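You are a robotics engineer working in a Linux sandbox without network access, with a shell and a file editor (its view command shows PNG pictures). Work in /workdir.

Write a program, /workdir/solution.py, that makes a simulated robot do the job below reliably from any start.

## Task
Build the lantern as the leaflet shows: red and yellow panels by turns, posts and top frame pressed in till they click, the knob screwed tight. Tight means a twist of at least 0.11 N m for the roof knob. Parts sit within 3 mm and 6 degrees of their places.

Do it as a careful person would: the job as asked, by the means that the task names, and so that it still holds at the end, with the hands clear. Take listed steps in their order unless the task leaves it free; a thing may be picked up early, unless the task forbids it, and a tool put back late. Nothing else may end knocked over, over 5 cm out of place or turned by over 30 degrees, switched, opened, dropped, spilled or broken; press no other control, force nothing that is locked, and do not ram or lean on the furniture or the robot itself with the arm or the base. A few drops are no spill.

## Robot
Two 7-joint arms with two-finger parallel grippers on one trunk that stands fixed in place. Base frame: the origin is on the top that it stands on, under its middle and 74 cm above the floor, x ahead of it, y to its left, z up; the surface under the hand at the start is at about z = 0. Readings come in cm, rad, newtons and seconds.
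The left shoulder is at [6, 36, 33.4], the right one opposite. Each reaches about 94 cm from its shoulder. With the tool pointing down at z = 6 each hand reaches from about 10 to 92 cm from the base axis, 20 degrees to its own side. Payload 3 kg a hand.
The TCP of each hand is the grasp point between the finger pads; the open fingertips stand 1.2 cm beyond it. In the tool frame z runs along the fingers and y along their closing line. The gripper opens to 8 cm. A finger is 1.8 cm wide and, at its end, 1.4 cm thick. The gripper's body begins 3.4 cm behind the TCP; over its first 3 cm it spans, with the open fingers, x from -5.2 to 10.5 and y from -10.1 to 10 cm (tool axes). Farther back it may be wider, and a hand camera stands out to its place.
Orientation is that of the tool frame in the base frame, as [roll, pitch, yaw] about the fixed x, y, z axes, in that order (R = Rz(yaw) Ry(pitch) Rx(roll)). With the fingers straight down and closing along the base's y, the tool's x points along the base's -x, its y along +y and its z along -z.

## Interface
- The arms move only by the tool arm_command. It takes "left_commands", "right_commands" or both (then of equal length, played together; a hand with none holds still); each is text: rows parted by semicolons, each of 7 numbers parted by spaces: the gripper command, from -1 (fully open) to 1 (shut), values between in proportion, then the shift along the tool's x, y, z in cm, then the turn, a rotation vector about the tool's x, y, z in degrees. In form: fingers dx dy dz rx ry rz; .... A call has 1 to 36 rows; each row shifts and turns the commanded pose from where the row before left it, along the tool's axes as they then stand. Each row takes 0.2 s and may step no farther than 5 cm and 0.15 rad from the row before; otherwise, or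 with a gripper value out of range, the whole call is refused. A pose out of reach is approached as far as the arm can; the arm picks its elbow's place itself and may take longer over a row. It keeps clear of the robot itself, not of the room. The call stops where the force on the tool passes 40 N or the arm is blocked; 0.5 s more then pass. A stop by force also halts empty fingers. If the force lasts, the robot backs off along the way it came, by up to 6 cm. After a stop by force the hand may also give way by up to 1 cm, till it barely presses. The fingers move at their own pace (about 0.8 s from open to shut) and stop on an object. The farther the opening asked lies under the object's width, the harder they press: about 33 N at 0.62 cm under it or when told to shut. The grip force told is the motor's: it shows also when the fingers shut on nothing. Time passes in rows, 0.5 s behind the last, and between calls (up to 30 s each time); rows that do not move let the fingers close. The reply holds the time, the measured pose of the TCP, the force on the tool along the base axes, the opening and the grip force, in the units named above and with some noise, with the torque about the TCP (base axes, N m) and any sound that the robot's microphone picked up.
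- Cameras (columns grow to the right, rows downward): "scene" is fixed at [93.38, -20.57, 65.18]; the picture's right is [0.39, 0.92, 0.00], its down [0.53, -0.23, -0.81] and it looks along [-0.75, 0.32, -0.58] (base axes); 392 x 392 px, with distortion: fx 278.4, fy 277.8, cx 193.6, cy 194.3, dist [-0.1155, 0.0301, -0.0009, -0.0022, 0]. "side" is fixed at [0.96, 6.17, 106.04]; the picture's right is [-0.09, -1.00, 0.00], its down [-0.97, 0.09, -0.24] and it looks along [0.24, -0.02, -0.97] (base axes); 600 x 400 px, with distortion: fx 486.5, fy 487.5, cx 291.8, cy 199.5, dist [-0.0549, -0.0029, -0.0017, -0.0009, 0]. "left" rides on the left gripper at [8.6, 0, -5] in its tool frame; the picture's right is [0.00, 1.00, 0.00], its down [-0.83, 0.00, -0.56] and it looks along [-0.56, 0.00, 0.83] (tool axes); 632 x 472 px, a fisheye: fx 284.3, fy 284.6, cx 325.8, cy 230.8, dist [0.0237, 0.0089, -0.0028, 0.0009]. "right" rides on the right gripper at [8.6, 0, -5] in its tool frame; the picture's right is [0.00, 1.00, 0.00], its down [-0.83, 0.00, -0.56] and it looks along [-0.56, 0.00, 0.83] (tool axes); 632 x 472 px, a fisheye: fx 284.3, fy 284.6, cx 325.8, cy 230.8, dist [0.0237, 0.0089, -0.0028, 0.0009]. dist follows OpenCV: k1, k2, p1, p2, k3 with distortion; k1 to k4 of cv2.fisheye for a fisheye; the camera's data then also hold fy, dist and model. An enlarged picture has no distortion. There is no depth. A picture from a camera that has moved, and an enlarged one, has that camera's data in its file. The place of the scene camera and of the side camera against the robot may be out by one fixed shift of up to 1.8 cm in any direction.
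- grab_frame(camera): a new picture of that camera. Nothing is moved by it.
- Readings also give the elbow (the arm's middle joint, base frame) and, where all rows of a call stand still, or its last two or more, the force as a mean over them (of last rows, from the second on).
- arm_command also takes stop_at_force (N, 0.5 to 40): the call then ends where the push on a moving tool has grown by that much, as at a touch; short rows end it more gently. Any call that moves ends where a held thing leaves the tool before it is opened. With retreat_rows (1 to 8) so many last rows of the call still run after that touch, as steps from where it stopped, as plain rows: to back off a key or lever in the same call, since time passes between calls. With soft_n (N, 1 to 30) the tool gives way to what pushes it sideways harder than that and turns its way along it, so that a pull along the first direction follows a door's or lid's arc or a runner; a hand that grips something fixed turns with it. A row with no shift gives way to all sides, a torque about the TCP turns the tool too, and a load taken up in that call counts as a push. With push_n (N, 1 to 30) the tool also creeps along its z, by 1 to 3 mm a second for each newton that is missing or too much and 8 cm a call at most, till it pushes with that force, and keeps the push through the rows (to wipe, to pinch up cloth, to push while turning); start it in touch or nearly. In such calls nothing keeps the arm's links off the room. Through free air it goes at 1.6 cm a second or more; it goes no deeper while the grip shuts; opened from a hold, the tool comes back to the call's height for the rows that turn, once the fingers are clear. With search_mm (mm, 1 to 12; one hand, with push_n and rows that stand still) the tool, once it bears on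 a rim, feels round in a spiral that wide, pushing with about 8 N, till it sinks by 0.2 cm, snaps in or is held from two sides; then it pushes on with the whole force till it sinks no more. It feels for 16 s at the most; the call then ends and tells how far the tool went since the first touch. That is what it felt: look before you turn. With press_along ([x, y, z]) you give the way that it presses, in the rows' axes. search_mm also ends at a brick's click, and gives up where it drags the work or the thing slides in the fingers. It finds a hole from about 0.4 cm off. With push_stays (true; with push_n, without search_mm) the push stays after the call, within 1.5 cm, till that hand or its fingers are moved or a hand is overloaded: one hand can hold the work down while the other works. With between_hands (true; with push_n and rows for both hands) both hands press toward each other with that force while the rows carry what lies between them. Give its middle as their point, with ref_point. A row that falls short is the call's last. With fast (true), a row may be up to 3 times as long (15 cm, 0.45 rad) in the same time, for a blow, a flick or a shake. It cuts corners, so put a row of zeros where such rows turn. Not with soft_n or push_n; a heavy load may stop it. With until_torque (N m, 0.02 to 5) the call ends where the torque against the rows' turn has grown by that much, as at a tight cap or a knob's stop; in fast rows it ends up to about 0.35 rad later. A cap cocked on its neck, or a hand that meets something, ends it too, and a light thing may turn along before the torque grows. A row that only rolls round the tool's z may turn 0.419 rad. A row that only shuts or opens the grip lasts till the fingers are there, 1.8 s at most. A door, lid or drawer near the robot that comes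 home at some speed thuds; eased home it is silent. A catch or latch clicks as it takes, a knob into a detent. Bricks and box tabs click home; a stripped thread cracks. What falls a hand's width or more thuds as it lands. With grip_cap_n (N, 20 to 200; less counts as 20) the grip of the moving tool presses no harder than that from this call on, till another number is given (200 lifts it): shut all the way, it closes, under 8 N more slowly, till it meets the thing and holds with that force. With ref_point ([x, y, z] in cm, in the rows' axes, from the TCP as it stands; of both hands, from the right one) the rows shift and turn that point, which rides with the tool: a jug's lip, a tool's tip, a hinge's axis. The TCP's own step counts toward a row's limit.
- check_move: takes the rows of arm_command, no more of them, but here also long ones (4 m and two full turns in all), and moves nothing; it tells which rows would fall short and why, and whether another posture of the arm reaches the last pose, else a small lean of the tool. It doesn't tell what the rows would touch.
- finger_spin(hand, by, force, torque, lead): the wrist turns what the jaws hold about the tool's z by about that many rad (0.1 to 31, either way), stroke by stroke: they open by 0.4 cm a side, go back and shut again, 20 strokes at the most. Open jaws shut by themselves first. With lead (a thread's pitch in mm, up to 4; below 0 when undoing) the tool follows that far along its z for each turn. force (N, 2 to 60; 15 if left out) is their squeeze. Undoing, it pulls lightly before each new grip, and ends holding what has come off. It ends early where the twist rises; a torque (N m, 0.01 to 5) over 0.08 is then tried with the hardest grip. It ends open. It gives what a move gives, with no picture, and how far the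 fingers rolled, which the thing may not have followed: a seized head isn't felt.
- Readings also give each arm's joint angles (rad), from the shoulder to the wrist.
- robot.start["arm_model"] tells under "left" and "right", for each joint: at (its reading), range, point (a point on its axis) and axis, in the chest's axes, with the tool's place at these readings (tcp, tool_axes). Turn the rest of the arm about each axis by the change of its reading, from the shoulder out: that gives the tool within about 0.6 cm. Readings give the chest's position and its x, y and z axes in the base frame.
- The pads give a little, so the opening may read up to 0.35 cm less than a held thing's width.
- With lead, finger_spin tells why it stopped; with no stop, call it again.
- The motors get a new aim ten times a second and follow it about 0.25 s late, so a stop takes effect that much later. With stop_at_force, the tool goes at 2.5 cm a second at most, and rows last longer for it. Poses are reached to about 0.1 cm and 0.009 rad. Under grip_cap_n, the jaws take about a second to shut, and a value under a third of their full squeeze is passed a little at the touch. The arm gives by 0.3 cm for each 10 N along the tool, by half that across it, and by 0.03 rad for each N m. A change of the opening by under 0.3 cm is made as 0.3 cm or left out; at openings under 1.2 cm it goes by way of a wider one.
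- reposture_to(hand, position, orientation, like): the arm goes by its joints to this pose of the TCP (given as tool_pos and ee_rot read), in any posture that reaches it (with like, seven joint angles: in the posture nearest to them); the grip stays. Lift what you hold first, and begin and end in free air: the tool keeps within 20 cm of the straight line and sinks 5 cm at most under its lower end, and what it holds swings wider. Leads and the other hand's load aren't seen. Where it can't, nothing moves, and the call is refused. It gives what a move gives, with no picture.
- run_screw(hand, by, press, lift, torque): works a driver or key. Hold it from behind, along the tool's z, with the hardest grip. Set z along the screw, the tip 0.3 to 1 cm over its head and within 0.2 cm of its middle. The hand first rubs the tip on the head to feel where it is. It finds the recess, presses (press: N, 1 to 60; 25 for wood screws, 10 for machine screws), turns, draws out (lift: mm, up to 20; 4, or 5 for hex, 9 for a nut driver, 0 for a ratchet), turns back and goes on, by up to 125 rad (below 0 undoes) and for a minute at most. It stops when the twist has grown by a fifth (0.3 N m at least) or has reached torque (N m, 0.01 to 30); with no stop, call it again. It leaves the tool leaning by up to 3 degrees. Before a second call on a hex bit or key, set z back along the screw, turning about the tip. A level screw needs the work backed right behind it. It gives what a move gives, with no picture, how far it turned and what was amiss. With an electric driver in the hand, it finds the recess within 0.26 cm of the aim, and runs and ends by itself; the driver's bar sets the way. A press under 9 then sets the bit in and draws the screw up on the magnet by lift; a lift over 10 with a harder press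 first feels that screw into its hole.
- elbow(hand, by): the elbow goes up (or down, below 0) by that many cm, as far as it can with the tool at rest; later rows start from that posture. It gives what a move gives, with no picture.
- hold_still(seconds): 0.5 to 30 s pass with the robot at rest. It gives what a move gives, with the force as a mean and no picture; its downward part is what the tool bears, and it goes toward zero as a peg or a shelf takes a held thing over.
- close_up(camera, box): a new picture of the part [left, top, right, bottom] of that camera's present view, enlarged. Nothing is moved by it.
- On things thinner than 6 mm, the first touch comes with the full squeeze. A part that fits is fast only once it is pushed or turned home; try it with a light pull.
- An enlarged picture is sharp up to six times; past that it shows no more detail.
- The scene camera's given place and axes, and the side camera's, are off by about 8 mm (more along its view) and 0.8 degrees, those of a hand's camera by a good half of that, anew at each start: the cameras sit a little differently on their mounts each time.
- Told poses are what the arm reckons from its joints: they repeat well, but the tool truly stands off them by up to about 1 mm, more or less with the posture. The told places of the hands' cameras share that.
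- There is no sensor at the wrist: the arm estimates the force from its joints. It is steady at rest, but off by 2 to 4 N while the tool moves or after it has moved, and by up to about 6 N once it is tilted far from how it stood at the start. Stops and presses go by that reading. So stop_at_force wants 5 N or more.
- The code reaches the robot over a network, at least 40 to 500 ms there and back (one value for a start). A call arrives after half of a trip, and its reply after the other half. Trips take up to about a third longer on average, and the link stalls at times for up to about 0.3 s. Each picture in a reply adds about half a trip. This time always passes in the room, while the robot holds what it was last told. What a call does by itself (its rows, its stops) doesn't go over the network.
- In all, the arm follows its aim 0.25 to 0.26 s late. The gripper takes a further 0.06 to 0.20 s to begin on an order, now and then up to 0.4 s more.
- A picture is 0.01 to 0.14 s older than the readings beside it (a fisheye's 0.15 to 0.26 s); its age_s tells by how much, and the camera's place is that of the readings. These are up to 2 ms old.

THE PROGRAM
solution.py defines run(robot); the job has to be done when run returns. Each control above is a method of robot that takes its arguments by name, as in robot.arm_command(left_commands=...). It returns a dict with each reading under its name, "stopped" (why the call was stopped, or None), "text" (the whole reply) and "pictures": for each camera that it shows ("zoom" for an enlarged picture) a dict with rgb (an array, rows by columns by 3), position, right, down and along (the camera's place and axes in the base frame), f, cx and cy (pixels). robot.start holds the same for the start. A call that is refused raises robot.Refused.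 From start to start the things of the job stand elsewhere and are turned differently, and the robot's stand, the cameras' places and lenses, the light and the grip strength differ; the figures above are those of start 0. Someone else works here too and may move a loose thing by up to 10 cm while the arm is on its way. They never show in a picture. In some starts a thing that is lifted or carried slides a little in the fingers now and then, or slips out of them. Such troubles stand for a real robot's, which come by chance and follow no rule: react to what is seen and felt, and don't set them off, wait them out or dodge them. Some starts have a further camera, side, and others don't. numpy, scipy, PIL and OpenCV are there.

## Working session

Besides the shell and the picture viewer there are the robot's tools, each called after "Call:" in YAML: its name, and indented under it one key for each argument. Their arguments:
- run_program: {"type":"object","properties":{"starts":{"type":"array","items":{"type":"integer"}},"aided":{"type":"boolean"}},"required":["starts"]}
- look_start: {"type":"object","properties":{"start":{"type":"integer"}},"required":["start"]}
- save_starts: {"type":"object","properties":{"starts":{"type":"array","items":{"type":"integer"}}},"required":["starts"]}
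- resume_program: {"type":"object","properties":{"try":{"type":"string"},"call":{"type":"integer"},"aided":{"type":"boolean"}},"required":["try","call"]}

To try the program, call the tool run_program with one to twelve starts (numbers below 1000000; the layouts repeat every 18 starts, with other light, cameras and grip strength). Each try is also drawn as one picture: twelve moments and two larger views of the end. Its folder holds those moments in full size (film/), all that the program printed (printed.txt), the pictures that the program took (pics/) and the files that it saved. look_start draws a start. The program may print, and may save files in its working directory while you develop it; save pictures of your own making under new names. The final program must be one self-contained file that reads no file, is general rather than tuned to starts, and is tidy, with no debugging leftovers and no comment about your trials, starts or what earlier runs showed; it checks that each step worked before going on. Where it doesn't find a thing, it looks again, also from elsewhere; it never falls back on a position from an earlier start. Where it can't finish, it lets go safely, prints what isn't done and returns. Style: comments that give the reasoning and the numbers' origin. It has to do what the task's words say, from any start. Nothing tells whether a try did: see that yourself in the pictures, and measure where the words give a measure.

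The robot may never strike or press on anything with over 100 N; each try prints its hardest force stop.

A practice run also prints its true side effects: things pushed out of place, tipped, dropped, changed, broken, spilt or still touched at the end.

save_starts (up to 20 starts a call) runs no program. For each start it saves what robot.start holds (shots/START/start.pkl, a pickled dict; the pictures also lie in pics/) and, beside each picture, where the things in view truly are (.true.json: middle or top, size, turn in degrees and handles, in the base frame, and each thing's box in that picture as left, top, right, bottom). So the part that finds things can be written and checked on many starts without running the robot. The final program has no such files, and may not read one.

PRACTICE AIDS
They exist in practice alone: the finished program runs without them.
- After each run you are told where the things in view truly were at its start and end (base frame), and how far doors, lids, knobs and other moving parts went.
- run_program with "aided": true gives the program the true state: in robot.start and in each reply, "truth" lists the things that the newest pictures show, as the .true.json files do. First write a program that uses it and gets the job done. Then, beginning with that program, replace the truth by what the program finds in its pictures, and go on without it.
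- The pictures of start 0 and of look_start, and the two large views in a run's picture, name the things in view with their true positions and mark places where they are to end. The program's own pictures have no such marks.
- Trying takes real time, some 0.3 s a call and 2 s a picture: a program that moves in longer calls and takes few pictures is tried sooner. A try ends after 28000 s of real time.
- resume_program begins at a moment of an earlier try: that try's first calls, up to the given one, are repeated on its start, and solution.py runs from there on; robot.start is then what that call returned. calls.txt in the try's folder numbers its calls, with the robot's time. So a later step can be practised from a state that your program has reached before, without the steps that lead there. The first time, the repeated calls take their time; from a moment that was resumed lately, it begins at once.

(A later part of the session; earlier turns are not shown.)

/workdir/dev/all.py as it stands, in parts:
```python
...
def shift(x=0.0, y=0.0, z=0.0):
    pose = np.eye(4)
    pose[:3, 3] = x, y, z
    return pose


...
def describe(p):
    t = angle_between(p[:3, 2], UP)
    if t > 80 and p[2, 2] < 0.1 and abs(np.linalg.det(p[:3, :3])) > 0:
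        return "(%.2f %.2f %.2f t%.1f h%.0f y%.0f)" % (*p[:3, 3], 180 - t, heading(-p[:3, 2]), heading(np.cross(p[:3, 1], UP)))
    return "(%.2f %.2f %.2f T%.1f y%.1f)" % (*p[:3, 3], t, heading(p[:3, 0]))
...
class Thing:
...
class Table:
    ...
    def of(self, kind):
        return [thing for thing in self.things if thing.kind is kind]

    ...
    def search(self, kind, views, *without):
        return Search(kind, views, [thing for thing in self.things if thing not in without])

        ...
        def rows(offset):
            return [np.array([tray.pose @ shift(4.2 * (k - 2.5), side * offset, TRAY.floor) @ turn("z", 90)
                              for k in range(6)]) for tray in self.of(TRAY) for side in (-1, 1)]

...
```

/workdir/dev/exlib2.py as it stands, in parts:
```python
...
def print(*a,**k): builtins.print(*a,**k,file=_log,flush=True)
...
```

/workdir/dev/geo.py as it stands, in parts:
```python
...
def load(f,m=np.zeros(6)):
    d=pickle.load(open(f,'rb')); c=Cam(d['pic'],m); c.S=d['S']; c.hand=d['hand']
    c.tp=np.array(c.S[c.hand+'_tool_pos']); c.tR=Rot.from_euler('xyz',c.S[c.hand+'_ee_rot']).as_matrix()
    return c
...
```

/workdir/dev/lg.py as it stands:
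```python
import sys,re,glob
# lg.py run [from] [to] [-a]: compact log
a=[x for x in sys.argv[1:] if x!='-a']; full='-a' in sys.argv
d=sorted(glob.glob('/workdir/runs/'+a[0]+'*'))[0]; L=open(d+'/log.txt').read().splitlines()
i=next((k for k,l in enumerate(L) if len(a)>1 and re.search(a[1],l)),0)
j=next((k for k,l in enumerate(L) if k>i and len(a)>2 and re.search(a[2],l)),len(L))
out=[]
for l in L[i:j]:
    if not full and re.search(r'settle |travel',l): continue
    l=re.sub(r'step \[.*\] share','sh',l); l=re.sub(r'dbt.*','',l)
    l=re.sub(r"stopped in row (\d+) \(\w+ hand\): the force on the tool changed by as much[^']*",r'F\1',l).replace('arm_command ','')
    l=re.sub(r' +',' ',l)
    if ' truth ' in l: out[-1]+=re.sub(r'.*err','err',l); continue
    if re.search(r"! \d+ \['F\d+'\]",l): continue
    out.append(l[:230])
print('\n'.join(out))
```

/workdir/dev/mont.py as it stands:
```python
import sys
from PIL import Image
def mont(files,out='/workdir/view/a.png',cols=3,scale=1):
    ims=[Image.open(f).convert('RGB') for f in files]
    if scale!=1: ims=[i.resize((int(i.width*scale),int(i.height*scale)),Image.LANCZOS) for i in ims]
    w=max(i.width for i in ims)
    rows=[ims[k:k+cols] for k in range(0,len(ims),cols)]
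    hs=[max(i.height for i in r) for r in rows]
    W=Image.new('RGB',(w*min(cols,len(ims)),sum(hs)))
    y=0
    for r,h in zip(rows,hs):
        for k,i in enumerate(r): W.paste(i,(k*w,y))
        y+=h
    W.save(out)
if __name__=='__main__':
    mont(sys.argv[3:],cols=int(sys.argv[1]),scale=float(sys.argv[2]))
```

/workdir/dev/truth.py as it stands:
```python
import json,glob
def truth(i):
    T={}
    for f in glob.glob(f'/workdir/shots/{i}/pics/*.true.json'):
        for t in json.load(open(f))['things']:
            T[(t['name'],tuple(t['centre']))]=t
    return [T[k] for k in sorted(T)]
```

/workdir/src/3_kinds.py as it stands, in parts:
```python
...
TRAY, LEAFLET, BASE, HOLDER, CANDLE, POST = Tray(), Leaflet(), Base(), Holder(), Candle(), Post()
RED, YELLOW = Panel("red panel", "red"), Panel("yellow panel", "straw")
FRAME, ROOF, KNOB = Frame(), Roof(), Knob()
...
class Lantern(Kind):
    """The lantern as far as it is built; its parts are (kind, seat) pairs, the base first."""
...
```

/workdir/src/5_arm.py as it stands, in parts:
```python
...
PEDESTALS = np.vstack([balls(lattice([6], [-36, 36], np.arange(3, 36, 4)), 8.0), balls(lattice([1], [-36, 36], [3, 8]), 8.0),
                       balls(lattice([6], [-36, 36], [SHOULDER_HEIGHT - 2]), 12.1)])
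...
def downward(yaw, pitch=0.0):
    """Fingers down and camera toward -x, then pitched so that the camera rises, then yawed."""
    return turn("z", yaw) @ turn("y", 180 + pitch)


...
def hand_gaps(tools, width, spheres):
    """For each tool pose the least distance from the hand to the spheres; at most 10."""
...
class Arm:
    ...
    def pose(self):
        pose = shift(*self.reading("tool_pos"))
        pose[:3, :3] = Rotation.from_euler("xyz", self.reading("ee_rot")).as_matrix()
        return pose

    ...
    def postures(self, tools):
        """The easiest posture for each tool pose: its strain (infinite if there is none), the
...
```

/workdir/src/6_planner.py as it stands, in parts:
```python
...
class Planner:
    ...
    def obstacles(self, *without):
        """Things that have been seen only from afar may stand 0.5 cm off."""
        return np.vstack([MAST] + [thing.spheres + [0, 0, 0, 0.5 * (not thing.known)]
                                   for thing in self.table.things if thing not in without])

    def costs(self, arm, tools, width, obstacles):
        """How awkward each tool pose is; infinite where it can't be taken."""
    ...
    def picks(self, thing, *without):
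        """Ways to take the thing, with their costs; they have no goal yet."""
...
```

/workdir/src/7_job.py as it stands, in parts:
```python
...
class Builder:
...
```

```bash
cd /workdir; python3 dev/lg.py 034_start44 "===== red" | cut -c1-200 | sed -n 1,75p; ls runs/034_start44/film | tail -3; ls runs/034_start44/pics | tail -30 | tr '\n' ' '
```

```text
 450 ===== red panel (40.39 40.78 0.60 T0.0 y90.6) 469.4 call 320
 450 twisted [-0.173 -0.641 1.293 2.768 0.422 0.794 1.703]
 454 UNTWIST left (42.00 9.47 39.99 t0.1 h44 y-46) [ 0.63 -0.347 0.003 2.264 0.003 1.225 -0.164]
 454 WAY 2.5 left (40.39 40.78 9.50 t0.0 h91 y-89) -> (36.52 2.00 10.12 t0.1 h-125 y29) True 0.3
 459 fit#41 red panel (40.42 40.79 0.60 T1.5 y90.2) sh 1.00 n50 err [ 0.06 0.09 -0. ] tilt 1 yaw -90.0
 467 gripped red panel 0.25 [-0.002 -0. 0.066]
 477 fit#42 red panel framed (38.56 -1.33 16.11 T1.0 y-151.5) sh 0.80 n37 err [ 0. -0.01 -0.09] tilt 0 yaw 29.0
 479 fit#43 lantern (33.96 6.57 0.03 T0.1 y29.3) sh 0.84 n686 
 479 lean [] [([33.9, 6.5, 1.2], -91.0)]
 498 touch -0.043 [ 0.049 -0.059] [-2.2 -1.7 3.1]
 505 fit#44 red panel (36.48 2.04 1.22 T1.0 y-150.3) sh 0.98 n59 err [-0.08 0.12 0.02] tilt 1 yaw 30.0
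 505 ===== red panel (27.79 40.65 0.60 T0.0 y90.6) 522.2 call 359
 508 twisted [-0.042 -0.7 -0.651 2.461 -0.414 1.299 0.33 ]
 510 UNTWIST left (42.05 63.97 39.98 t0.1 h137 y47) [-0.635 -0.321 -0.021 2.239 -0.007 1.222 0.168]
 511 way? 5.6 right (27.79 40.65 9.50 t0.0 h91 y-89) -> (28.76 6.63 10.13 t0.1 h-144 y89) False right hand would fall short: row 11, 12, 13 (row 11: the arm would meet the other arm; short by 8.6 cm a
 512 way? 5.7 right (27.79 40.65 9.50 t0.0 h-89 y91) -> (28.76 6.63 10.13 t0.1 h-144 y89) False right hand would fall short: row 7, 8, 9 (row 7: the arm would meet the other arm; short by 8.7 cm and 0
 513 way? 6.5 right (27.79 40.65 10.20 t0.0 h91 y-89) -> (28.76 6.63 10.83 t0.1 h-144 y89) False right hand would fall short: row 11, 12, 13 (row 11: the arm would meet the other arm; short by 7.4 cm 
 514 way? 6.6 right (27.79 40.65 10.20 t0.0 h-89 y91) -> (28.76 6.63 10.83 t0.1 h-144 y89) False right hand would fall short: row 7, 8, 9 (row 7: the arm would meet the other arm; short by 8.5 cm and 
 515 way? 7.3 right (27.79 40.65 10.20 t10.0 h-89 y-89) -> (28.76 6.63 10.83 t10.0 h90 y89) False right hand would fall short: row 11, 12, 13 (row 11: the arm would meet the other arm; short by 5.6 cm
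 516 way? 7.6 right (27.79 40.65 10.20 t10.0 h-89 y91) -> (28.76 6.63 10.83 t10.0 h-91 y89) False right hand would fall short: row 7, 8, 9 (row 7: the arm would meet the other arm; short by 5.9 cm and
 517 way? 8.4 right (27.79 40.65 10.90 t10.0 h-89 y-89) -> (28.76 6.63 11.53 t10.0 h90 y89) False right hand would fall short: row 11, 12, 13 (row 11: the arm would meet the other arm; short by 4.8 cm
 518 way? 8.7 right (27.79 40.65 10.90 t10.0 h-89 y91) -> (28.76 6.63 11.53 t10.0 h-91 y89) False right hand would fall short: row 7, 8, 9 (row 7: the arm would meet the other arm; short by 5.7 cm and
 519 way? 9.3 right (27.79 40.65 9.50 t10.0 h-89 y-89) -> (28.76 6.63 10.13 t10.0 h90 y89) False right hand would fall short: row 11, 12, 13 (row 11: the arm would meet the other arm; short by 5.8 cm 
 521 way? 9.6 right (27.79 40.65 9.50 t10.0 h-89 y91) -> (28.76 6.63 10.13 t10.0 h-91 y89) False right hand would fall short: row 7, 8, 9 (row 7: the arm would meet the other arm; short by 6.1 cm and 
 522 way? 10.6 right (27.79 40.65 10.90 t0.0 h91 y-89) -> (28.76 6.63 11.53 t0.1 h-144 y89) False right hand would fall short: row 11, 12, 13 (row 11: the arm would meet the other arm; short by 7.2 cm
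 523 way? 10.7 right (27.79 40.65 10.90 t0.0 h-89 y91) -> (28.76 6.63 11.53 t0.1 h-144 y89) False right hand would fall short: row 7, 8, 9 (row 7: the arm would meet the other arm; short by 7.3 cm and
 526 WAY 10.7 left (27.79 40.65 10.90 t30.0 h91 y91) -> (28.76 6.63 11.53 t30.0 h-91 y-91) True 0.3
 530 fit#45 red panel (27.75 40.67 0.60 T1.1 y90.7) sh 1.00 n50 err [ 0.04 0.07 -0. ] tilt 1 yaw -90.0
 537 gripped red panel 0.25 [ 0.009 -0. -0.01 ]
 545 REPOSTURE left hand would fall short: row 4, 5, 6, 7, 8, 9 (row 4: the arm would meet the robot's body; short by 6.7 cm and 0.663 rad; another posture of the arm reaches the last pose)
 552 UNTWIST left (42.03 40.74 39.94 t29.9 h92 y90) [-0.405 -0.527 0.016 2.435 0.497 1.45 1.068]
 553 ! 403 ['heard: thud, thud', 'stopped in row 1 (left hand): the held thing left the tool; the commanded pose is now the measured one']
 553 SETBACK the red panel slipped out
 553 ===== red panel (36.57 40.75 0.15 t90.0 h-180 y45) 555.0 call 403
 560 inspect red panel (38.01 35.07 0.75 t90.0 h110 y-25) 0.305
 567 inspect red panel (34.54 25.49 0.75 t90.0 h179 y44) 0.35
 568 fit#46 red panel framed (39.81 26.34 0.60 T0.1 y-7.8) sh 0.13 n14 err [ 3.5 -14.25 -0. ] tilt 2 yaw -90.0
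 568 fit#47 red panel framed (39.47 26.24 12.71 t0.1 h-140 y-3) sh 0.15 n14 err [ 3.17 -14.35 1.11] tilt 2 yaw -90.0
 568 fit#48 red panel framed (36.69 27.82 0.76 t90.0 h131 y165) sh 0.14 n16 err [ 6.27 11.14 -6.55] tilt 0 yaw -151.0
 568 fit#49 red panel framed (45.15 19.08 0.75 t90.1 h-46 y-162) sh 0.12 n15 err [ 7.3 10.5 -6.54] tilt 0 yaw -151.0
 569 fit#50 red panel framed (35.50 27.48 -0.14 T77.4 y47.8) sh 0.11 n13 err [ 5.68 11.62 -6.24] tilt 0 yaw -151.0
 569 fit#51 red panel framed (44.62 20.23 2.74 t75.4 h-39 y4) sh 0.16 n20 err [ 6.48 11.08 -5.95] tilt 0 yaw -151.0
 569 fit#52 red panel framed (41.27 18.71 1.56 T74.5 y41.0) sh 0.34 n39 err [ 3.29 9.71 -4.27] tilt 0 yaw -151.0
 569 fit#53 red panel framed (32.51 26.47 4.91 t74.1 h138 y-13) sh 0.36 n39 err [ 2.47 10.46 -3.9 ] tilt 0 yaw -151.0
 569 identify red panel (32.51 26.47 4.91 t74.1 h138 y-13) 0.361 -0.021 #53
 574 inspect red panel (34.55 25.61 0.75 t90.0 h179 y44) 0.305
 576 fit#54 red panel framed (37.93 27.87 0.59 T0.2 y83.5) sh 0.17 n22 err [ 1.65 -12.75 -0.01] tilt 2 yaw -90.0
 576 fit#55 red panel framed (37.96 27.85 12.69 t0.2 h-52 y83) sh 0.22 n25 err [ 1.65 -12.73 1.09] tilt 2 yaw -90.0
 576 fit#56 red panel framed (34.05 25.06 0.81 t89.7 h-149 y-36) sh 0.22 n40 err [ 2.45 -12.68 -5.32] tilt 2 yaw -90.0
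 576 fit#57 red panel framed (44.66 31.53 0.78 t89.9 h31 y83) sh 0.19 n37 err [ 3.66 -11.94 -5.33] tilt 2 yaw -90.0
 576 fit#58 red panel framed (36.27 23.32 0.91 t93.7 h-129 y-148) sh 0.15 n31 err [ 3.41 -13. -4.84] tilt 2 yaw -90.0
 576 fit#59 red panel framed (43.92 32.59 1.67 t82.6 h47 y-163) sh 0.13 n25 err [ 3.89 -11.99 -5.14] tilt 2 yaw -90.0
 577 fit#60 red panel framed (36.18 19.30 2.47 t86.1 h-115 y80) sh 0.24 n52 err [ 4.51 11.76 -5.2 ] tilt 0 yaw -151.0
 577 fit#61 red panel framed (41.03 29.91 2.26 t89.1 h66 y62) sh 0.23 n51 err [ 4.75 12.41 -5.13] tilt 0 yaw -151.0
 577 identify red panel (34.05 25.06 0.81 t89.7 h-149 y-36) 0.219 0.065 #61
 596 search red panel (35.69 26.78 0.75 t90.0 h153 y18) 0.273
 606 twisted [ 0.269 -0.846 -0.661 2.644 -0.499 1.265 -2.667]
 610 UNTWIST left (42.00 51.95 40.01 t0.1 h-62 y28) [-0.407 -0.518 -0.007 2.409 -0.007 1.251 0.08 ]
 616 search red panel (33.43 -0.21 2.55 t90.0 h-139 y86) 0.251
 641 search red panel (36.32 29.22 0.75 t90.0 h127 y-8) 0.218
 653 twisted [ 0.534 -1.044 -0.84 2.618 -0.71 1.422 -2.466]
 656 UNTWIST right (41.98 -52.06 40.01 t0.1 h-170 y-28) [-0.424 -0.517 0.003 2.407 0.003 1.25 0.07 ]
 669 search red panel (38.82 7.79 2.40 T0.0 y87.0) 0.263
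09_435s.png
10_600s.png
11_676s.png
460_zoom.json 460_zoom.png 465_left.json 465_left.png 466_zoom.json 466_zoom.png 470_left.json 470_left.png 474_left.json 474_left.png 478_left.json 478_left.png 483_left.json 483_left.png 487_left.json 487_left.png 494_left.json 494_left.png 500_right.json 500_right.png 505_right.json 505_right.png 509_right.json 509_right.png 513_right.json 513_right.png 517_right.json 517_right.png 524_right.json 524_right.png 
```

```bash
cd /workdir; python3 dev/mont.py 2 0.8 runs/034_start41/fit010.jpg runs/034_start41/fit042.jpg 2>&1; python3 - <<'EOF'
import cv2,numpy as np
a=[cv2.imread('/workdir/runs/034_start41/fit%03d.jpg'%n) for n in (18,42)]
w=max(x.shape[1] for x in a)
a=[np.pad(x,((0,0),(0,w-x.shape[1]),(0,0))) for x in a]
im=np.vstack(a); s=1500/im.shape[1]
cv2.imwrite('/workdir/view/a.png',cv2.resize(im,None,fx=s,fy=s,interpolation=cv2.INTER_AREA))
EOF
```

```text
(no output)
```

View /workdir/view/a.png

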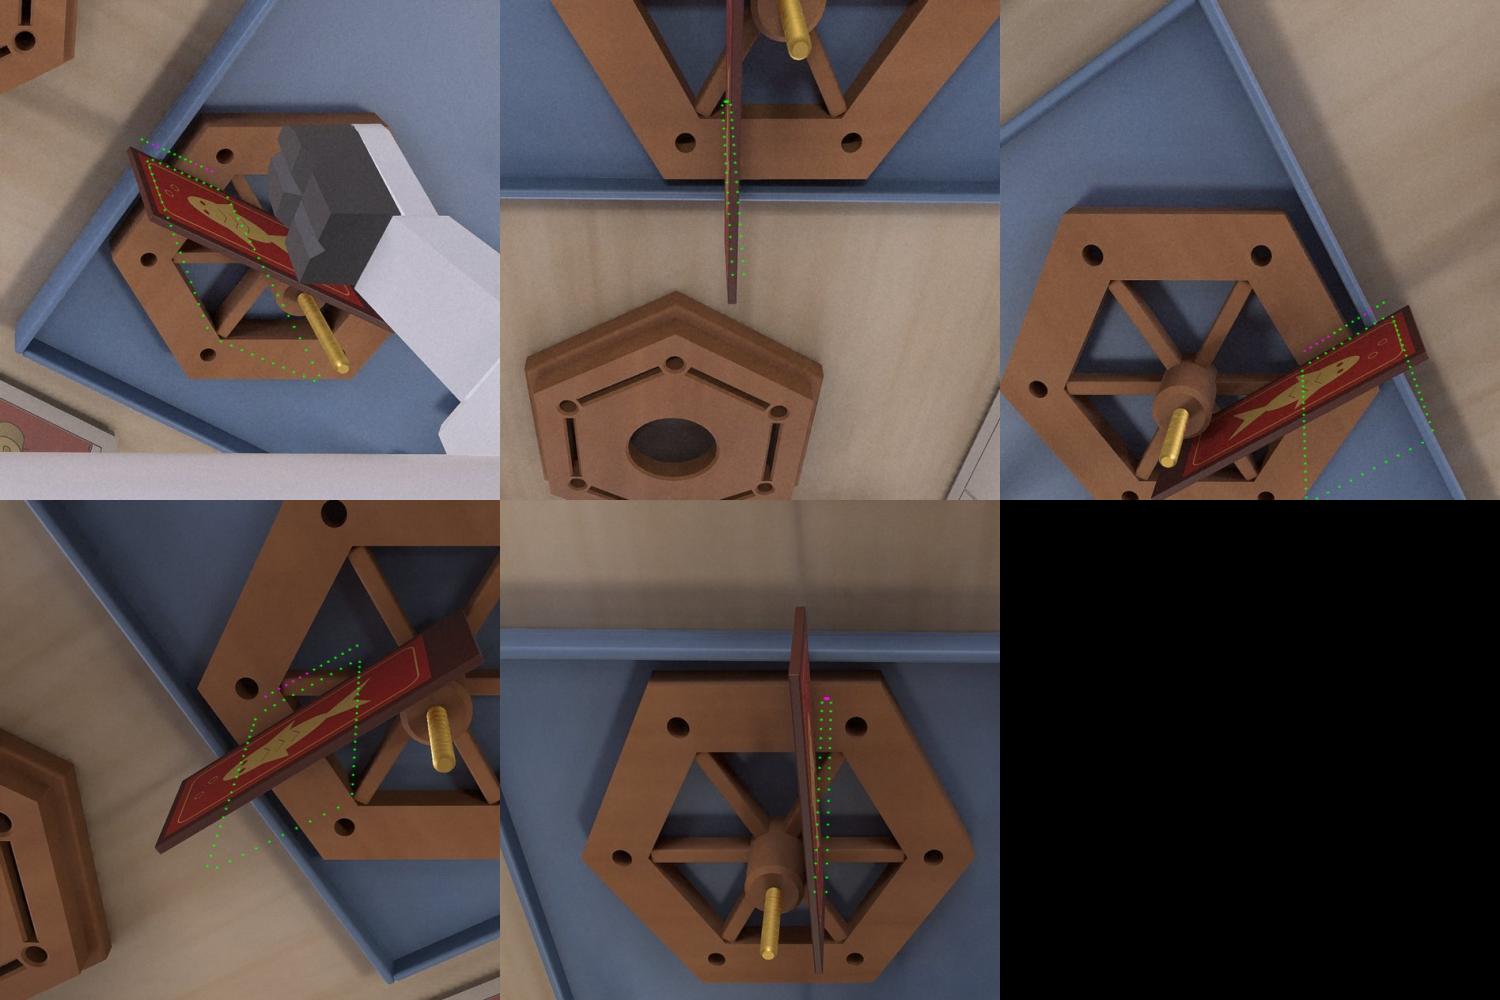

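```bash
cd /workdir; python3 - <<'EOF'
import cv2,numpy as np
a=[cv2.imread('/workdir/runs/034_start51/fit%03d.jpg'%n) for n in (35,31)]
cv2.imwrite('/workdir/view/a.png',np.hstack(a))
EOF
python3 dev/lg.py 034_start46 "===== red" | grep -E "=====|WAY|SETBACK|REPOST|in the way|way\?" | cut -c1-250 | awk '/way\?/{n++; if(n%12!=1) next} {print}' | sed -n 1,60p
```

```text
 502 ===== red panel (36.22 40.25 0.60 T0.0 y89.7) 550.1 call 330
 509 WAY 3.6 left (36.22 40.25 9.50 t0.0 h90 y-90) -> (33.45 -0.01 10.10 t0.1 h-169 y-146) True 0.3
 558 ===== red panel (23.62 40.31 0.60 T0.0 y89.7) 609.4 call 368
 559 WAY 13.6 left (23.62 40.31 10.20 t30.0 h-0 y-0) -> (36.31 40.45 10.20 t30.0 h-0 y-0) False 4.4
 601 ===== red panel (36.31 40.45 0.60 T0.0 y89.8) 651.3 call 392
 605 WAY 4.2 left (36.31 40.45 9.50 t0.0 h90 y-90) -> (32.76 8.96 10.12 t0.1 h-169 y154) True 0.3
 649 ===== red panel (19.42 40.34 0.60 T0.0 y89.7) 700.2 call 421
 658 way? 21.0 right (19.42 40.34 11.60 t20.0 h-0 y180) -> (36.28 40.40 11.59 t20.0 h180 y-0) False right hand would fall short: row 11 (row 11: the arm would meet the other arm; short by 7.0 cm and 0.0 rad; no clear posture reach
 661 in the way yellow panel (27.82 40.29 0.60 T0.0 y89.7)
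 663 WAY 11.5 left (27.82 40.29 10.20 t30.0 h-0 y-0) -> (36.28 40.40 10.19 t30.0 h-0 y-0) False 4.4
 699 ===== red panel (19.42 40.34 0.60 T0.0 y89.7) 751.4 call 452
 715 in the way yellow panel (32.02 40.27 0.60 T0.0 y89.7)
 717 WAY 11.9 left (32.02 40.27 10.20 t30.0 h-0 y-0) -> (27.85 40.44 10.20 t30.0 h-0 y-0) False 4.4
 722 SETBACK the yellow panel isn't where it was
 722 ===== red panel (19.36 40.49 0.60 T1.0 y89.8) 768.9 call 471
 734 in the way yellow panel (32.02 40.27 0.60 T0.0 y89.7)
 750 WAY 14.7 left (32.35 40.48 10.19 t21.7 h-0 y-0) -> (27.85 40.44 10.20 t20.0 h-0 y-0) False 4.4
 785 ===== red panel (19.36 40.49 0.60 T1.2 y89.9) 826.6 call 517
 807 in the way yellow panel (27.85 40.44 0.60 T0.0 y89.9)
 810 way? 19.2 right (27.85 40.44 10.20 t10.0 h-90 y90) -> (32.10 40.46 10.19 t10.0 h-90 y90) False right hand would fall short: row 7, 8, 9 (row 7: the arm would meet the other arm; short by 7.0 cm and 0.0 rad; no clear posture r
 813 WAY 21.2 left (27.85 40.44 10.20 t20.0 h-0 y-0) -> (32.10 40.46 10.19 t20.0 h-0 y-0) False 4.4
 844 ===== red panel (19.35 40.49 0.59 T1.3 y90.0) 877.9 call 560
 861 in the way yellow panel (32.10 40.46 0.59 T0.0 y89.8)
 878 WAY 26.8 right (32.10 40.46 10.19 t20.0 h-90 y-90) -> (27.87 40.39 10.19 t20.0 h-90 y-90) False 0.3
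 968 ===== red panel (19.36 40.48 0.59 T1.4 y90.1) 976.4 call 626
1008 way? 29.2 right (19.08 40.46 11.58 t28.4 h-0 y-180) -> (32.07 40.63 11.59 t30.0 h-180 y0) True right hand would fall short: row 13, 20, 21 (row 13: the arm is stretched; short by 3.4 cm and 0.0 rad; no clear posture reaches t
1008 in the way yellow panel (27.87 40.39 0.59 T0.0 y89.9)
1014 WAY 32.7 right (27.87 40.39 10.19 t20.0 h-90 y90) -> (32.07 40.63 10.19 t20.0 h-90 y90) False 0.3
1056 ===== red panel (19.38 40.46 0.58 T1.6 y90.0) 1055.4 call 677
1082 in the way yellow panel (32.07 40.63 0.59 T0.0 y90.3)
1093 WAY 38.6 right (32.07 40.63 10.19 t20.0 h-90 y90) -> (27.89 40.39 10.19 t20.0 h-90 y90) False 0.3
1243 ===== red panel (19.39 40.46 0.58 T1.7 y90.1) 1200.8 call 770
1278 in the way yellow panel (27.89 40.39 0.59 T0.0 y90.5)
1282 WAY 43.5 right (27.89 40.39 10.19 t10.0 h-90 y-90) -> (32.13 40.50 10.18 t10.0 h-89 y-89) False 0.3
1424 ===== red panel (19.39 40.46 0.58 T1.9 y90.1) 1352.4 call 868
1443 way? 23.4 right (19.01 40.45 11.57 t18.1 h-0 y-180) -> (23.57 40.44 11.59 t20.0 h-0 y180) False right hand would fall short: row 9, 10, 11 (row 9: the arm would meet the other arm; short by 1.1 cm and 0.0 rad; no clear postur
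1446 in the way yellow panel (32.13 40.50 0.58 T0.0 y91.2)
1458 WAY 50.8 right (32.13 40.50 10.18 t20.0 h-89 y91) -> (27.84 40.44 10.19 t20.0 h-90 y90) False 0.3
1502 ===== red panel (19.37 40.46 0.57 T1.9 y90.1) 1434.3 call 922
1532 in the way yellow panel (27.84 40.44 0.59 T0.0 y90.5)
1539 WAY 56.9 right (27.84 40.44 10.19 t20.0 h-90 y-90) -> (32.09 40.43 10.18 t20.0 h-88 y-88) False 0.3
1583 ===== red panel (19.39 40.46 0.57 T2.0 y90.0) 1512.6 call 973
1607 way? 24.8 right (18.98 40.44 10.86 t17.9 h-0 y-180) -> (23.57 40.44 10.89 t20.0 h-0 y180) False right hand would fall short: row 10, 11, 12 (row 10: the arm would meet the other arm; short by 2.0 cm and 0.0 rad; no clear post
1609 in the way yellow panel (32.09 40.43 0.58 T0.0 y91.5)
1624 WAY 62.9 right (32.09 40.43 10.18 t20.0 h-88 y-88) -> (27.83 40.43 10.19 t20.0 h-89 y-89) False 0.3
1670 ===== red panel (19.36 40.44 0.57 T2.1 y90.0) 1600.3 call 1030
1704 in the way yellow panel (27.83 40.43 0.59 T0.0 y90.6)
1709 way? 68.8 right (27.83 40.43 10.19 t20.0 h-89 y-89) -> (32.09 40.44 10.18 t20.0 h-89 y-89) False right hand would fall short: row 11 (row 11: the arm would meet the other arm; short by 1.2 cm and 0.0 rad; another posture of t
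1710 WAY 69.2 left (27.83 40.43 10.19 t20.0 h1 y1) -> (32.09 40.44 10.18 t20.0 h1 y1) False 4.4
1743 ===== red panel (19.39 40.44 0.56 T2.3 y90.1) 1672.6 call 1081
1761 in the way yellow panel (32.09 40.44 0.58 T0.0 y91.3)
1777 WAY 75.2 left (32.09 40.44 10.18 t20.0 h1 y1) -> (27.86 40.34 10.19 t20.0 h1 y1) False 4.4
1812 ===== red panel (19.37 40.39 0.56 T2.3 y90.1) 1726.8 call 1132
1830 in the way yellow panel (27.86 40.34 0.59 T0.0 y90.7)
1832 way? 79.3 right (27.86 40.34 10.19 t10.0 h-89 y-89) -> (32.05 40.38 10.18 t10.0 h-89 y-89) False right hand would fall short: row 11, 12, 13 (row 11: the arm would meet the other arm; short by 6.0 cm and 0.0 rad; no clear pos
1836 WAY 81.2 left (27.86 40.34 10.19 t20.0 h1 y1) -> (32.05 40.38 10.18 t20.0 h1 y1) False 4.4
```

View /workdir/view/a.png

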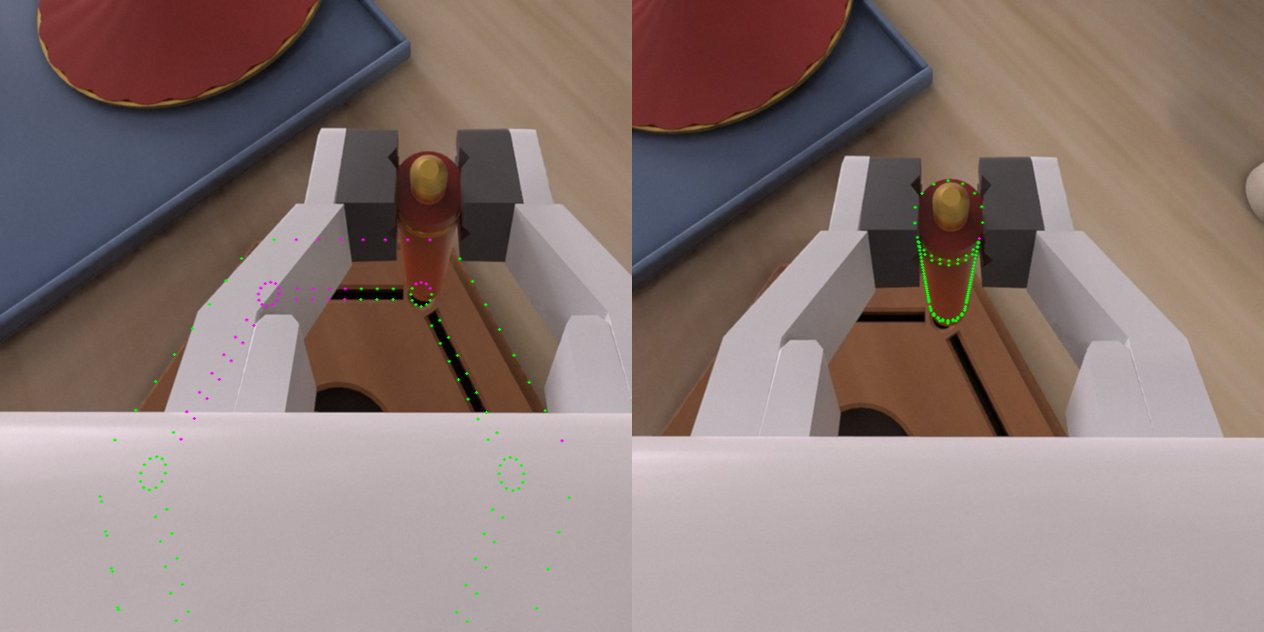

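```bash
cd /workdir; cat dev/t1.py | head -30; cat > dev/cp.py <<'EOF'
exec(open('/workdir/dev/t1.py').read())
import glob
K={k.name:k for k in (TRAY,LEAFLET,BASE,HOLDER,CANDLE,POST,RED,YELLOW,FRAME,ROOF,KNOB)}
class R: start=pickle.load(open('/workdir/shots/0/start.pkl','rb'))
def restore(run,call):
    cp=pickle.load(open('/workdir/runs/%s/cp%04d.pkl'%(run,call),'rb'))
    b=Builder(R()); t=b.table; b.link.readings.update(cp['readings'])
    k=dict(K); k['lantern']=Lantern(tuple((K[n],np.array(p)) for n,p in cp['parts']))
    for n,p,known,sd in cp['things']:
        t.things.append(Thing(k[n],np.array(p),known)); t.things[-1].set_down=sd
    t.lantern=t.of(k['lantern'])[0]; t.stands={K[n]:list(np.array(v)) for n,v in cp['stands'].items()}; t.stands[YELLOW]=t.stands[RED]
    for arm,(m,c,f,busy) in zip(b.arms,cp['arms']): arm.mount,arm.table,arm.fingers=np.array(m),np.array(c),f
    return b
EOF
cat > /tmp/a.py <<'EOF'
exec(open('/workdir/dev/cp.py').read())
b=restore('034_start46',421); pl=b.planner; th=min(b.table.of(RED),key=lambda t:t.pose[0,3]); arm=b.arms[0]
ob=pl.obstacles(th)
for h in (10.2,11.6):
  for lean in range(10,91,10):
    for flip in (0,1):
        tool=shift(19.4,40.4,h)@(downward(0,lean) if flip==0 else downward(180,-lean))
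        s,roll,links=arm.postures(tool[None])
        print(h,lean,flip,'strain',s.round(2),'ped',hand_gaps(tool[None],5.6,PEDESTALS).round(1),'obs',hand_gaps(tool[None],5.6,ob).round(1),'cost',pl.costs(arm,tool[None],5.6,ob).round(1), links[0,2].round(1))
print([(round(c,1),w.arm.name,describe(w.tool)) for c,w in sorted(pl.picks(th),key=lambda x:x[0])[:12]])
EOF
python3 /tmp/a.py
```

```text
import sys,glob,pickle,time
import os
_p=[open(f).read() for f in sorted(glob.glob('/workdir/src/*.py'))]; _p.insert(1,open('/workdir/src/0_dev.txt').read().replace('open("log.txt", "w")','sys.stdout'))
open('/workdir/dev/all.py','w').write(''.join(_p)); exec(compile(''.join(_p),'/workdir/dev/all.py','exec'))
np.set_printoptions(precision=3,suppress=True,linewidth=170)
def rundir(l): return glob.glob(f'/workdir/runs/00[89]_start{l+18}')[0]
def ld(f,m=np.zeros(6)):
    d=pickle.load(open(f,'rb')); v=View(d['pic'],m); v.S=d['S']; v.hand=d['hand']; v.truth=d.get('truth') or d['S'].get('truth')
    v.tool=shift(*v.S[v.hand+'_tool_pos']); v.tool[:3,:3]=Rotation.from_euler('xyz',v.S[v.hand+'_ee_rot']).as_matrix(); return v
def draw(v,kind,pose,gain=1.3):
    im=np.clip(v.picture['rgb']*gain,0,255).astype(np.uint8)
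    e=kind.outline(apply(inverse(pose),v.eye[None])[0])
    for p in v.project(apply(pose,e.points)):
        if abs(p).max()<5000: cv2.circle(im,tuple(int(a) for a in p*16),14,(0,255,0),-1,cv2.LINE_AA,4)
    return im
def save(ims,cols=3,scale=1,f='/workdir/view/a.png'):
    H=max(i.shape[0] for i in ims); W=max(i.shape[1] for i in ims)
    ims=[np.pad(i,((0,H-i.shape[0]),(0,W-i.shape[1]),(0,0))) for i in ims]; cols=min(cols,len(ims))
    ims+=[ims[0]*0]*(-len(ims)%cols)
    im=np.vstack([np.hstack(ims[k:k+cols]) for k in range(0,len(ims),cols)])
    cv2.imwrite(f,cv2.resize(im,None,fx=scale,fy=scale,interpolation=cv2.INTER_AREA)[...,::-1])
sys.path.insert(0,'/workdir/dev')
from truth import truth
def tpose(t): return shift(*t['centre'][:2],t['foot_top_z'][0])@turn('z',t['yaw'])
import os
CAL=pickle.load(open('/workdir/dev/cal.pkl','rb')) if os.path.exists('/workdir/dev/cal.pkl') else None
def sv(l,n): return ld(f'{rundir(l)}/{n}.pkl',CAL[l,n[0]][0])
def rect(v,T,xs,ys,step=2,gain=1.4):
    from geo import grid
    P=apply(T,np.stack([*np.meshgrid(xs,ys),np.zeros((len(ys),len(xs)))],-1))
10.2 10 0 strain [inf] ped [-3.4] obs [3.2] cost [inf] [30.9 44.  29.2]
10.2 10 1 strain [inf] ped [0.4] obs [1.4] cost [inf] [15.1 36.8 32. ]
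10.2 20 0 strain [inf] ped [-2.5] obs [2.1] cost [inf] [34.  44.  26.9]
10.2 20 1 strain [inf] ped [2.5] obs [0.1] cost [inf] [18.9 36.8 32.4]
10.2 30 0 strain [inf] ped [-1.3] obs [1.2] cost [inf] [36.7 44.  24.1]
10.2 30 1 strain [inf] ped [3.6] obs [-0.4] cost [inf] [22.8 36.8 32.1]
10.2 40 0 strain [2.71] ped [0.5] obs [0.2] cost [inf] [27.9 46.6 30.1]
10.2 40 1 strain [2.71] ped [4.] obs [-0.4] cost [inf] [28.  46.7 30. ]
10.2 50 0 strain [1.55] ped [2.1] obs [-0.4] cost [inf] [30.9 46.  28.7]
10.2 50 1 strain [1.55] ped [3.9] obs [-0.4] cost [inf] [30.7 45.5 29. ]
10.2 60 0 strain [0.75] ped [3.2] obs [-0.4] cost [inf] [33.2 43.4 27.7]
10.2 60 1 strain [0.75] ped [3.9] obs [-0.4] cost [inf] [33.2 43.5 27.7]
10.2 70 0 strain [0.25] ped [4.] obs [-0.4] cost [inf] [35.8 40.4 25.5]
10.2 70 1 strain [0.25] ped [4.] obs [-0.4] cost [inf] [35.8 40.5 25.5]
10.2 80 0 strain [0.12] ped [4.1] obs [-0.4] cost [inf] [38.3 39.6 22.4]
10.2 80 1 strain [0.12] ped [4.1] obs [-0.4] cost [inf] [38.3 39.8 22.4]
10.2 90 0 strain [0.18] ped [4.2] obs [-0.4] cost [inf] [40.1 39.6 19. ]
10.2 90 1 strain [0.18] ped [4.2] obs [-0.4] cost [inf] [40.1 39.8 19. ]
11.6 10 0 strain [inf] ped [-3.5] obs [4.3] cost [inf] [30.9 44.  30.6]
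11.6 10 1 strain [inf] ped [0.1] obs [2.6] cost [inf] [15.1 36.8 33.4]
11.6 20 0 strain [inf] ped [-2.6] obs [3.1] cost [inf] [34.  44.  28.3]
11.6 20 1 strain [inf] ped [2.5] obs [0.7] cost [inf] [18.9 36.8 33.8]
11.6 30 0 strain [inf] ped [-1.] obs [2.] cost [inf] [36.7 44.  25.5]
11.6 30 1 strain [inf] ped [3.5] obs [-0.2] cost [inf] [22.8 36.8 33.5]
11.6 40 0 strain [2.71] ped [0.2] obs [1.1] cost [inf] [27.9 46.6 31.5]
11.6 40 1 strain [2.7] ped [3.9] obs [-0.4] cost [inf] [28.  46.7 31.4]
11.6 50 0 strain [1.58] ped [1.1] obs [0.1] cost [inf] [30.9 46.  30.1]
11.6 50 1 strain [1.58] ped [3.9] obs [-0.4] cost [inf] [31.  46.1 30. ]
11.6 60 0 strain [0.79] ped [2.4] obs [-0.4] cost [inf] [33.3 44.1 28.9]
11.6 60 1 strain [0.79] ped [3.9] obs [-0.4] cost [inf] [33.2 43.5 29.1]
11.6 70 0 strain [0.27] ped [4.] obs [-0.4] cost [inf] [35.8 40.4 26.9]
11.6 70 1 strain [0.27] ped [4.] obs [-0.4] cost [inf] [35.8 40.5 26.9]
11.6 80 0 strain [0.11] ped [4.1] obs [-0.4] cost [inf] [38.3 39.6 23.8]
11.6 80 1 strain [0.11] ped [4.1] obs [-0.4] cost [inf] [38.3 39.8 23.8]
11.6 90 0 strain [0.16] ped [4.2] obs [-0.4] cost [inf] [40.1 39.6 20.4]
11.6 90 1 strain [0.16] ped [4.2] obs [-0.4] cost [inf] [40.1 39.8 20.4]
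[(np.float64(10.8), 'right', '(19.42 40.34 11.60 t20.0 h-0 y180)'), (np.float64(11.0), 'right', '(19.42 40.34 10.90 t20.0 h-0 y180)')]
```

```bash
cd /workdir; cat > /tmp/b.py <<'EOF'
import pickle,re,numpy as np
for s in (37,38):
    d=pickle.load(open(f'/workdir/runs/034_start{s}/probe.pkl','rb')); rows=[]
    for lean,h,roll,z,start,nw,line,t in d:
        m=re.search(r'fall short: row ([\d, ]+)\(',t)
        short=[int(x) for x in re.findall(r'\d+',m.group(1))] if m else []
        ok=[k for k in range(len(line)) if k+nw+1 not in short]
        why='b' if 'body' in t else 'o' if 'other arm' in t else 'j'
        if ok: p=line[max(ok)][:3,3]; rows.append((np.hypot(p[0]-.1,p[1]-24),lean,h,roll,p.round(1),why,short[:3],nw,'+' if 'another posture' in t else ''))
    rows.sort(key=lambda r:r[0]); print(s,len(d),len(rows))
    for r in rows[:22]: print('  %.1f'%r[0],*r[1:])
    print([ (x[0],x[1],x[2]) for x in d if 'another posture' in x[-1]])
    print(d[5][-1]); print(d[60][-1])
EOF
python3 /tmp/b.py
```

```text
37 274 187
  0.0 40 90 180 [ 0.1 24.   3.9] j [] 7 
  0.0 40 120 225 [ 0.1 24.   4. ] j [] 4 
  1.0 60 120 45 [ 0.2 23.   5.8] b [5, 6, 7] 4 
  2.0 40 120 0 [ 0.4 22.   2.5] b [4, 5, 6] 3 
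  2.0 40 120 180 [ 0.4 22.   3.9] b [8, 9, 10] 7 
  2.0 60 120 90 [ 0.4 22.   7.3] b [5, 17, 18] 4 
  2.0 60 120 180 [ 0.4 22.   7.5] b [8, 9, 10] 7 
  2.0 60 150 225 [ 0.4 22.   5.8] b [8, 9, 10] 7 
  2.0 60 120 0 [ 1.7 22.8  2.5] b [20, 21] 4 
  2.0 60 120 45 [ 1.7 22.8  5.8] b [20, 21] 4 
  2.0 60 120 90 [ 1.7 22.8  7.3] b [20, 21] 4 
  2.0 60 120 270 [ 1.7 22.8  7.3] b [20, 21] 4 
  2.0 60 150 225 [ 1.7 22.8  5.8] b [23, 24] 7 
  2.0 60 150 270 [ 1.7 22.8  7.3] b [20, 21] 4 
  3.0 0 0 120 [ 0.5 21.   2.5] b [5, 6, 7] 4 
  3.0 40 120 90 [ 0.5 21.   4.6] b [5, 16, 17] 4 
  3.0 40 120 270 [ 0.5 21.   4.6] b [4, 5, 6] 3 
  3.1 40 90 45 [ 2.5 22.1  4. ] b [19, 20, 21] 4 
  3.1 40 120 0 [ 2.5 22.1  2.5] b [18, 19, 20] 3 
  4.0 20 90 225 [ 0.7 20.   2.9] b [5, 6, 7] 4 
  4.0 20 180 270 [ 0.7 20.   3.2] b [6, 7, 8] 5 
  4.0 40 120 45 [ 0.7 20.   4. ] b [4, 14, 15] 3 
[(40, 90, 180), (40, 120, 225), (60, 60, 135), (60, 60, 135), (60, 60, 315), (60, 60, 315), (60, 120, 225), (60, 120, 225)]
left hand would fall short: row 7, 8, 9, 10, 11, 12, 13, 14, 15, 16, 17, 18, 19, 20, 21, 22, 23, 24 (row 7: the arm would meet the robot's body; short by 2.3 cm and 0.0 rad; no clear posture reaches the last pose from here)
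left hand would fall short: row 12, 13, 14, 15, 16, 17, 18 (row 12: joint 1, 4 at its end (1 is at the shoulder); short by 1.0 cm and 0.0 rad; no clear posture reaches the last pose from here)
38 274 172
  0.0 40 90 180 [ 0.1 24.   3.9] j [] 3 
  0.0 40 120 225 [ 0.1 24.   4. ] j [] 3 
  0.0 60 120 225 [ 0.1 24.   5.8] j [] 4 
  1.0 60 120 45 [ 0.2 23.   5.8] b [6, 7, 8] 5 
  1.0 60 120 45 [ 0.9 23.4  5.8] b [22] 5 
  2.0 20 150 225 [ 0.4 22.   2.9] b [16, 17] 3 
  2.0 20 150 270 [ 0.4 22.   3.2] b [3, 4, 5] 2 
  2.0 40 120 0 [ 0.4 22.   2.5] b [5, 6, 7] 4 
  2.0 40 120 180 [ 0.4 22.   3.9] b [5, 6, 7] 4 
  2.0 40 150 225 [ 0.4 22.   4. ] b [4, 5, 6] 3 
  2.0 60 120 90 [ 0.4 22.   7.3] b [7, 19, 20] 6 
  2.0 60 150 225 [ 0.4 22.   5.8] b [5, 6, 7] 4 
  2.0 20 60 135 [ 1.7 22.8  2.9] b [19, 20] 3 
  2.0 20 60 180 [ 1.7 22.8  2.5] b [18, 19] 2 
  2.0 20 90 180 [ 1.7 22.8  2.5] b [19, 20] 3 
  2.0 20 120 225 [ 1.7 22.8  2.9] b [18, 19] 2 
  2.0 40 120 0 [ 1.7 22.8  2.5] b [20, 21] 4 
  2.0 60 120 0 [ 1.7 22.8  2.5] b [20, 21] 4 
  2.0 60 120 90 [ 1.7 22.8  7.3] b [22, 23] 6 
  2.0 60 120 270 [ 1.7 22.8  7.3] b [20, 21] 4 
  2.0 60 150 225 [ 1.7 22.8  5.8] b [20, 21] 4 
  2.0 60 150 270 [ 1.7 22.8  7.3] b [20, 21] 4 
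[(40, 90, 180), (40, 120, 225), (60, 60, 315), (60, 60, 315), (60, 120, 225)]
right hand would fall short: row 15, 16, 17, 18, 19, 20, 21 (row 15: the arm would meet the robot's body; short by 0.5 cm and 0.0 rad; no clear posture reaches the last pose from here)
right hand would fall short: row 15, 16, 17, 18, 19, 20 (row 15: the arm would meet the robot's body; short by 0.4 cm and 0.0 rad; no clear posture reaches the last pose from here)
```

```bash
cd /workdir; cat > /tmp/b.py <<'EOF'
exec(open('/workdir/dev/cp.py').read())
import re
data=[]
for s in (38,):
    d=pickle.load(open(f'/workdir/runs/034_start{s}/probe.pkl','rb')); tab={}
    for lean,h,roll,z,start,nw,line,t in d:
        m=re.search(r'fall short: row ([\d, ]+)\(',t)
        short=[int(x) for x in re.findall(r'\d+',m.group(1))] if m else []
        ok=[k for k in range(len(line)) if k+nw+1 not in short]
        why='b' if 'body' in t else 'o' if 'other arm' in t else 'j' if 'short' in t else '!'
        tab.setdefault((lean,h),{}).setdefault(roll,[]).append(('%2.0f'%np.hypot(line[max(ok)][0,3]-.1,line[max(ok)][1,3]-24) if ok else ' -')+why)
        if ok and not short: print(lean,h,roll,start,t[:200])
    for k,v in tab.items(): print(k,' | '.join('%3d:%s'%(r,','.join(x)) for r,x in v.items()))
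EOF
python3 /tmp/b.py
```

```text
40 90 180 (13.0, 14.0) every row is in reach
40 120 225 (13.0, 14.0) every row is in reach
60 120 225 (13.0, 14.0) every row is in reach
(0, 0)   0: -b,13b |  30: -b,10b |  60: 5b, 7b |  90: -b, 6b | 120: -b, 7b | 150: 7b,12b | 180: -b,13b | 210: -b,10b | 240: -b,13b | 270: 9b,14b | 300: 8b,10b | 330: 7b,13b
(20, 60)   0: -b, 9b |  45: -b,11b |  90: -b, 9b | 135: -b, 2b | 180: -b, 2b | 225: -b,11b | 270: -b, -b | 315: -b, -b
(20, 90)   0: 5b,10b |  45: 4b, 6b |  90: -b,10b | 135: -b, 6b | 180: -b, 2b | 225: -b, 6b | 270: -b,10b | 315: -b, 8b
(20, 120)   0: -b, 9b |  45: 6b, 9b |  90: 6b, 9b | 135: -b,10b | 180: 3b, 4b | 225: -b, 2b | 270: 6b, 9b | 315: -b,10b
(20, 150)   0: 7b, 9b |  45: 7b,12b |  90: 7b, 8b | 135: 7b,11b | 180: 7b, 9b | 225: 2b, 5b | 270: 2b, 5b | 315: 7b,11b
(20, 180)   0: 9b,12b |  45: 6b,11b |  90: 9b,13b | 135: 6b,11b | 180: 8b,12b | 225: 7b, 7b | 270: 3b, 6b | 315: 6b,10b
(40, 60)   0: -b,14b |  45: -b,14b |  90: -b,13b | 135: -b,14b | 180: -b,14b | 225: -b, -j | 270: -b, -j | 315: -b, -b
(40, 90)   0: -b, 9b |  45: -b, 3b |  90: -b, 5b | 135: -j, 4b | 180: -b, 0! | 225: -b, 3b | 270: -b, 8b | 315: -b, 8b
(40, 120)   0: 2b, 2b |  45: 4b, 6b |  90: 3b, 4b | 135: -b, 6b | 180: 2b, 4b | 225: -b, 0! | 270: 3b, 4b | 315: -b, 6b
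(40, 150)   0: -b, 7b |  45: 6b, 9b |  90: 6b, 6b | 135: -b, 9b | 180: -b, 7b | 225: 2b, 3b | 270: -b, 3b | 315: -b, 9b
(40, 180)   0: 9b,12b |  45: 6b,11b |  90: 9b,11b | 135: 6b,11b | 180: 8b,12b | 225: 6b, 7b | 270: 4b, 6b | 315: 6b,10b
(60, 60)   0: -b, -b |  45: -b, -b |  90: -b, -b | 135: -b, -b | 180: -j, -j | 225: -b, -b | 270: -b, -b | 315: -b, -b
(60, 90)   0: -j, -j |  45: -j, -j |  90: -j, -j | 135: -j, -j | 180: -j, -j | 225: -j, -j | 270: -j, -j | 315: -j, -j
(60, 120)   0: -b, 2b |  45: 1b, 1b |  90: 2b, 2b | 135: -b, 5b | 180: -b, 4b | 225: -b, 0! | 270: -b, 2b | 315: -b, 5b
(60, 150)   0: -b, 6b |  45: 4b, 6b |  90: 5b, 5b | 135: 5b, 7b | 180: -b, 6b | 225: 2b, 2b | 270: -b, 2b | 315: -b, 7b
(60, 180)   0: 9b,11b |  45: 6b,10b |  90: 9b,10b | 135: 7b,10b | 180: 8b,11b | 225: 7b, 7b | 270: 4b, 5b | 315: 6b,10b
(80, 60)   0: -j, -j
(80, 90)   0: -b, -b
(80, 120)   0: -b, 3b
(80, 150)   0: -b, 6b
(80, 180)   0: 9b,10b
```

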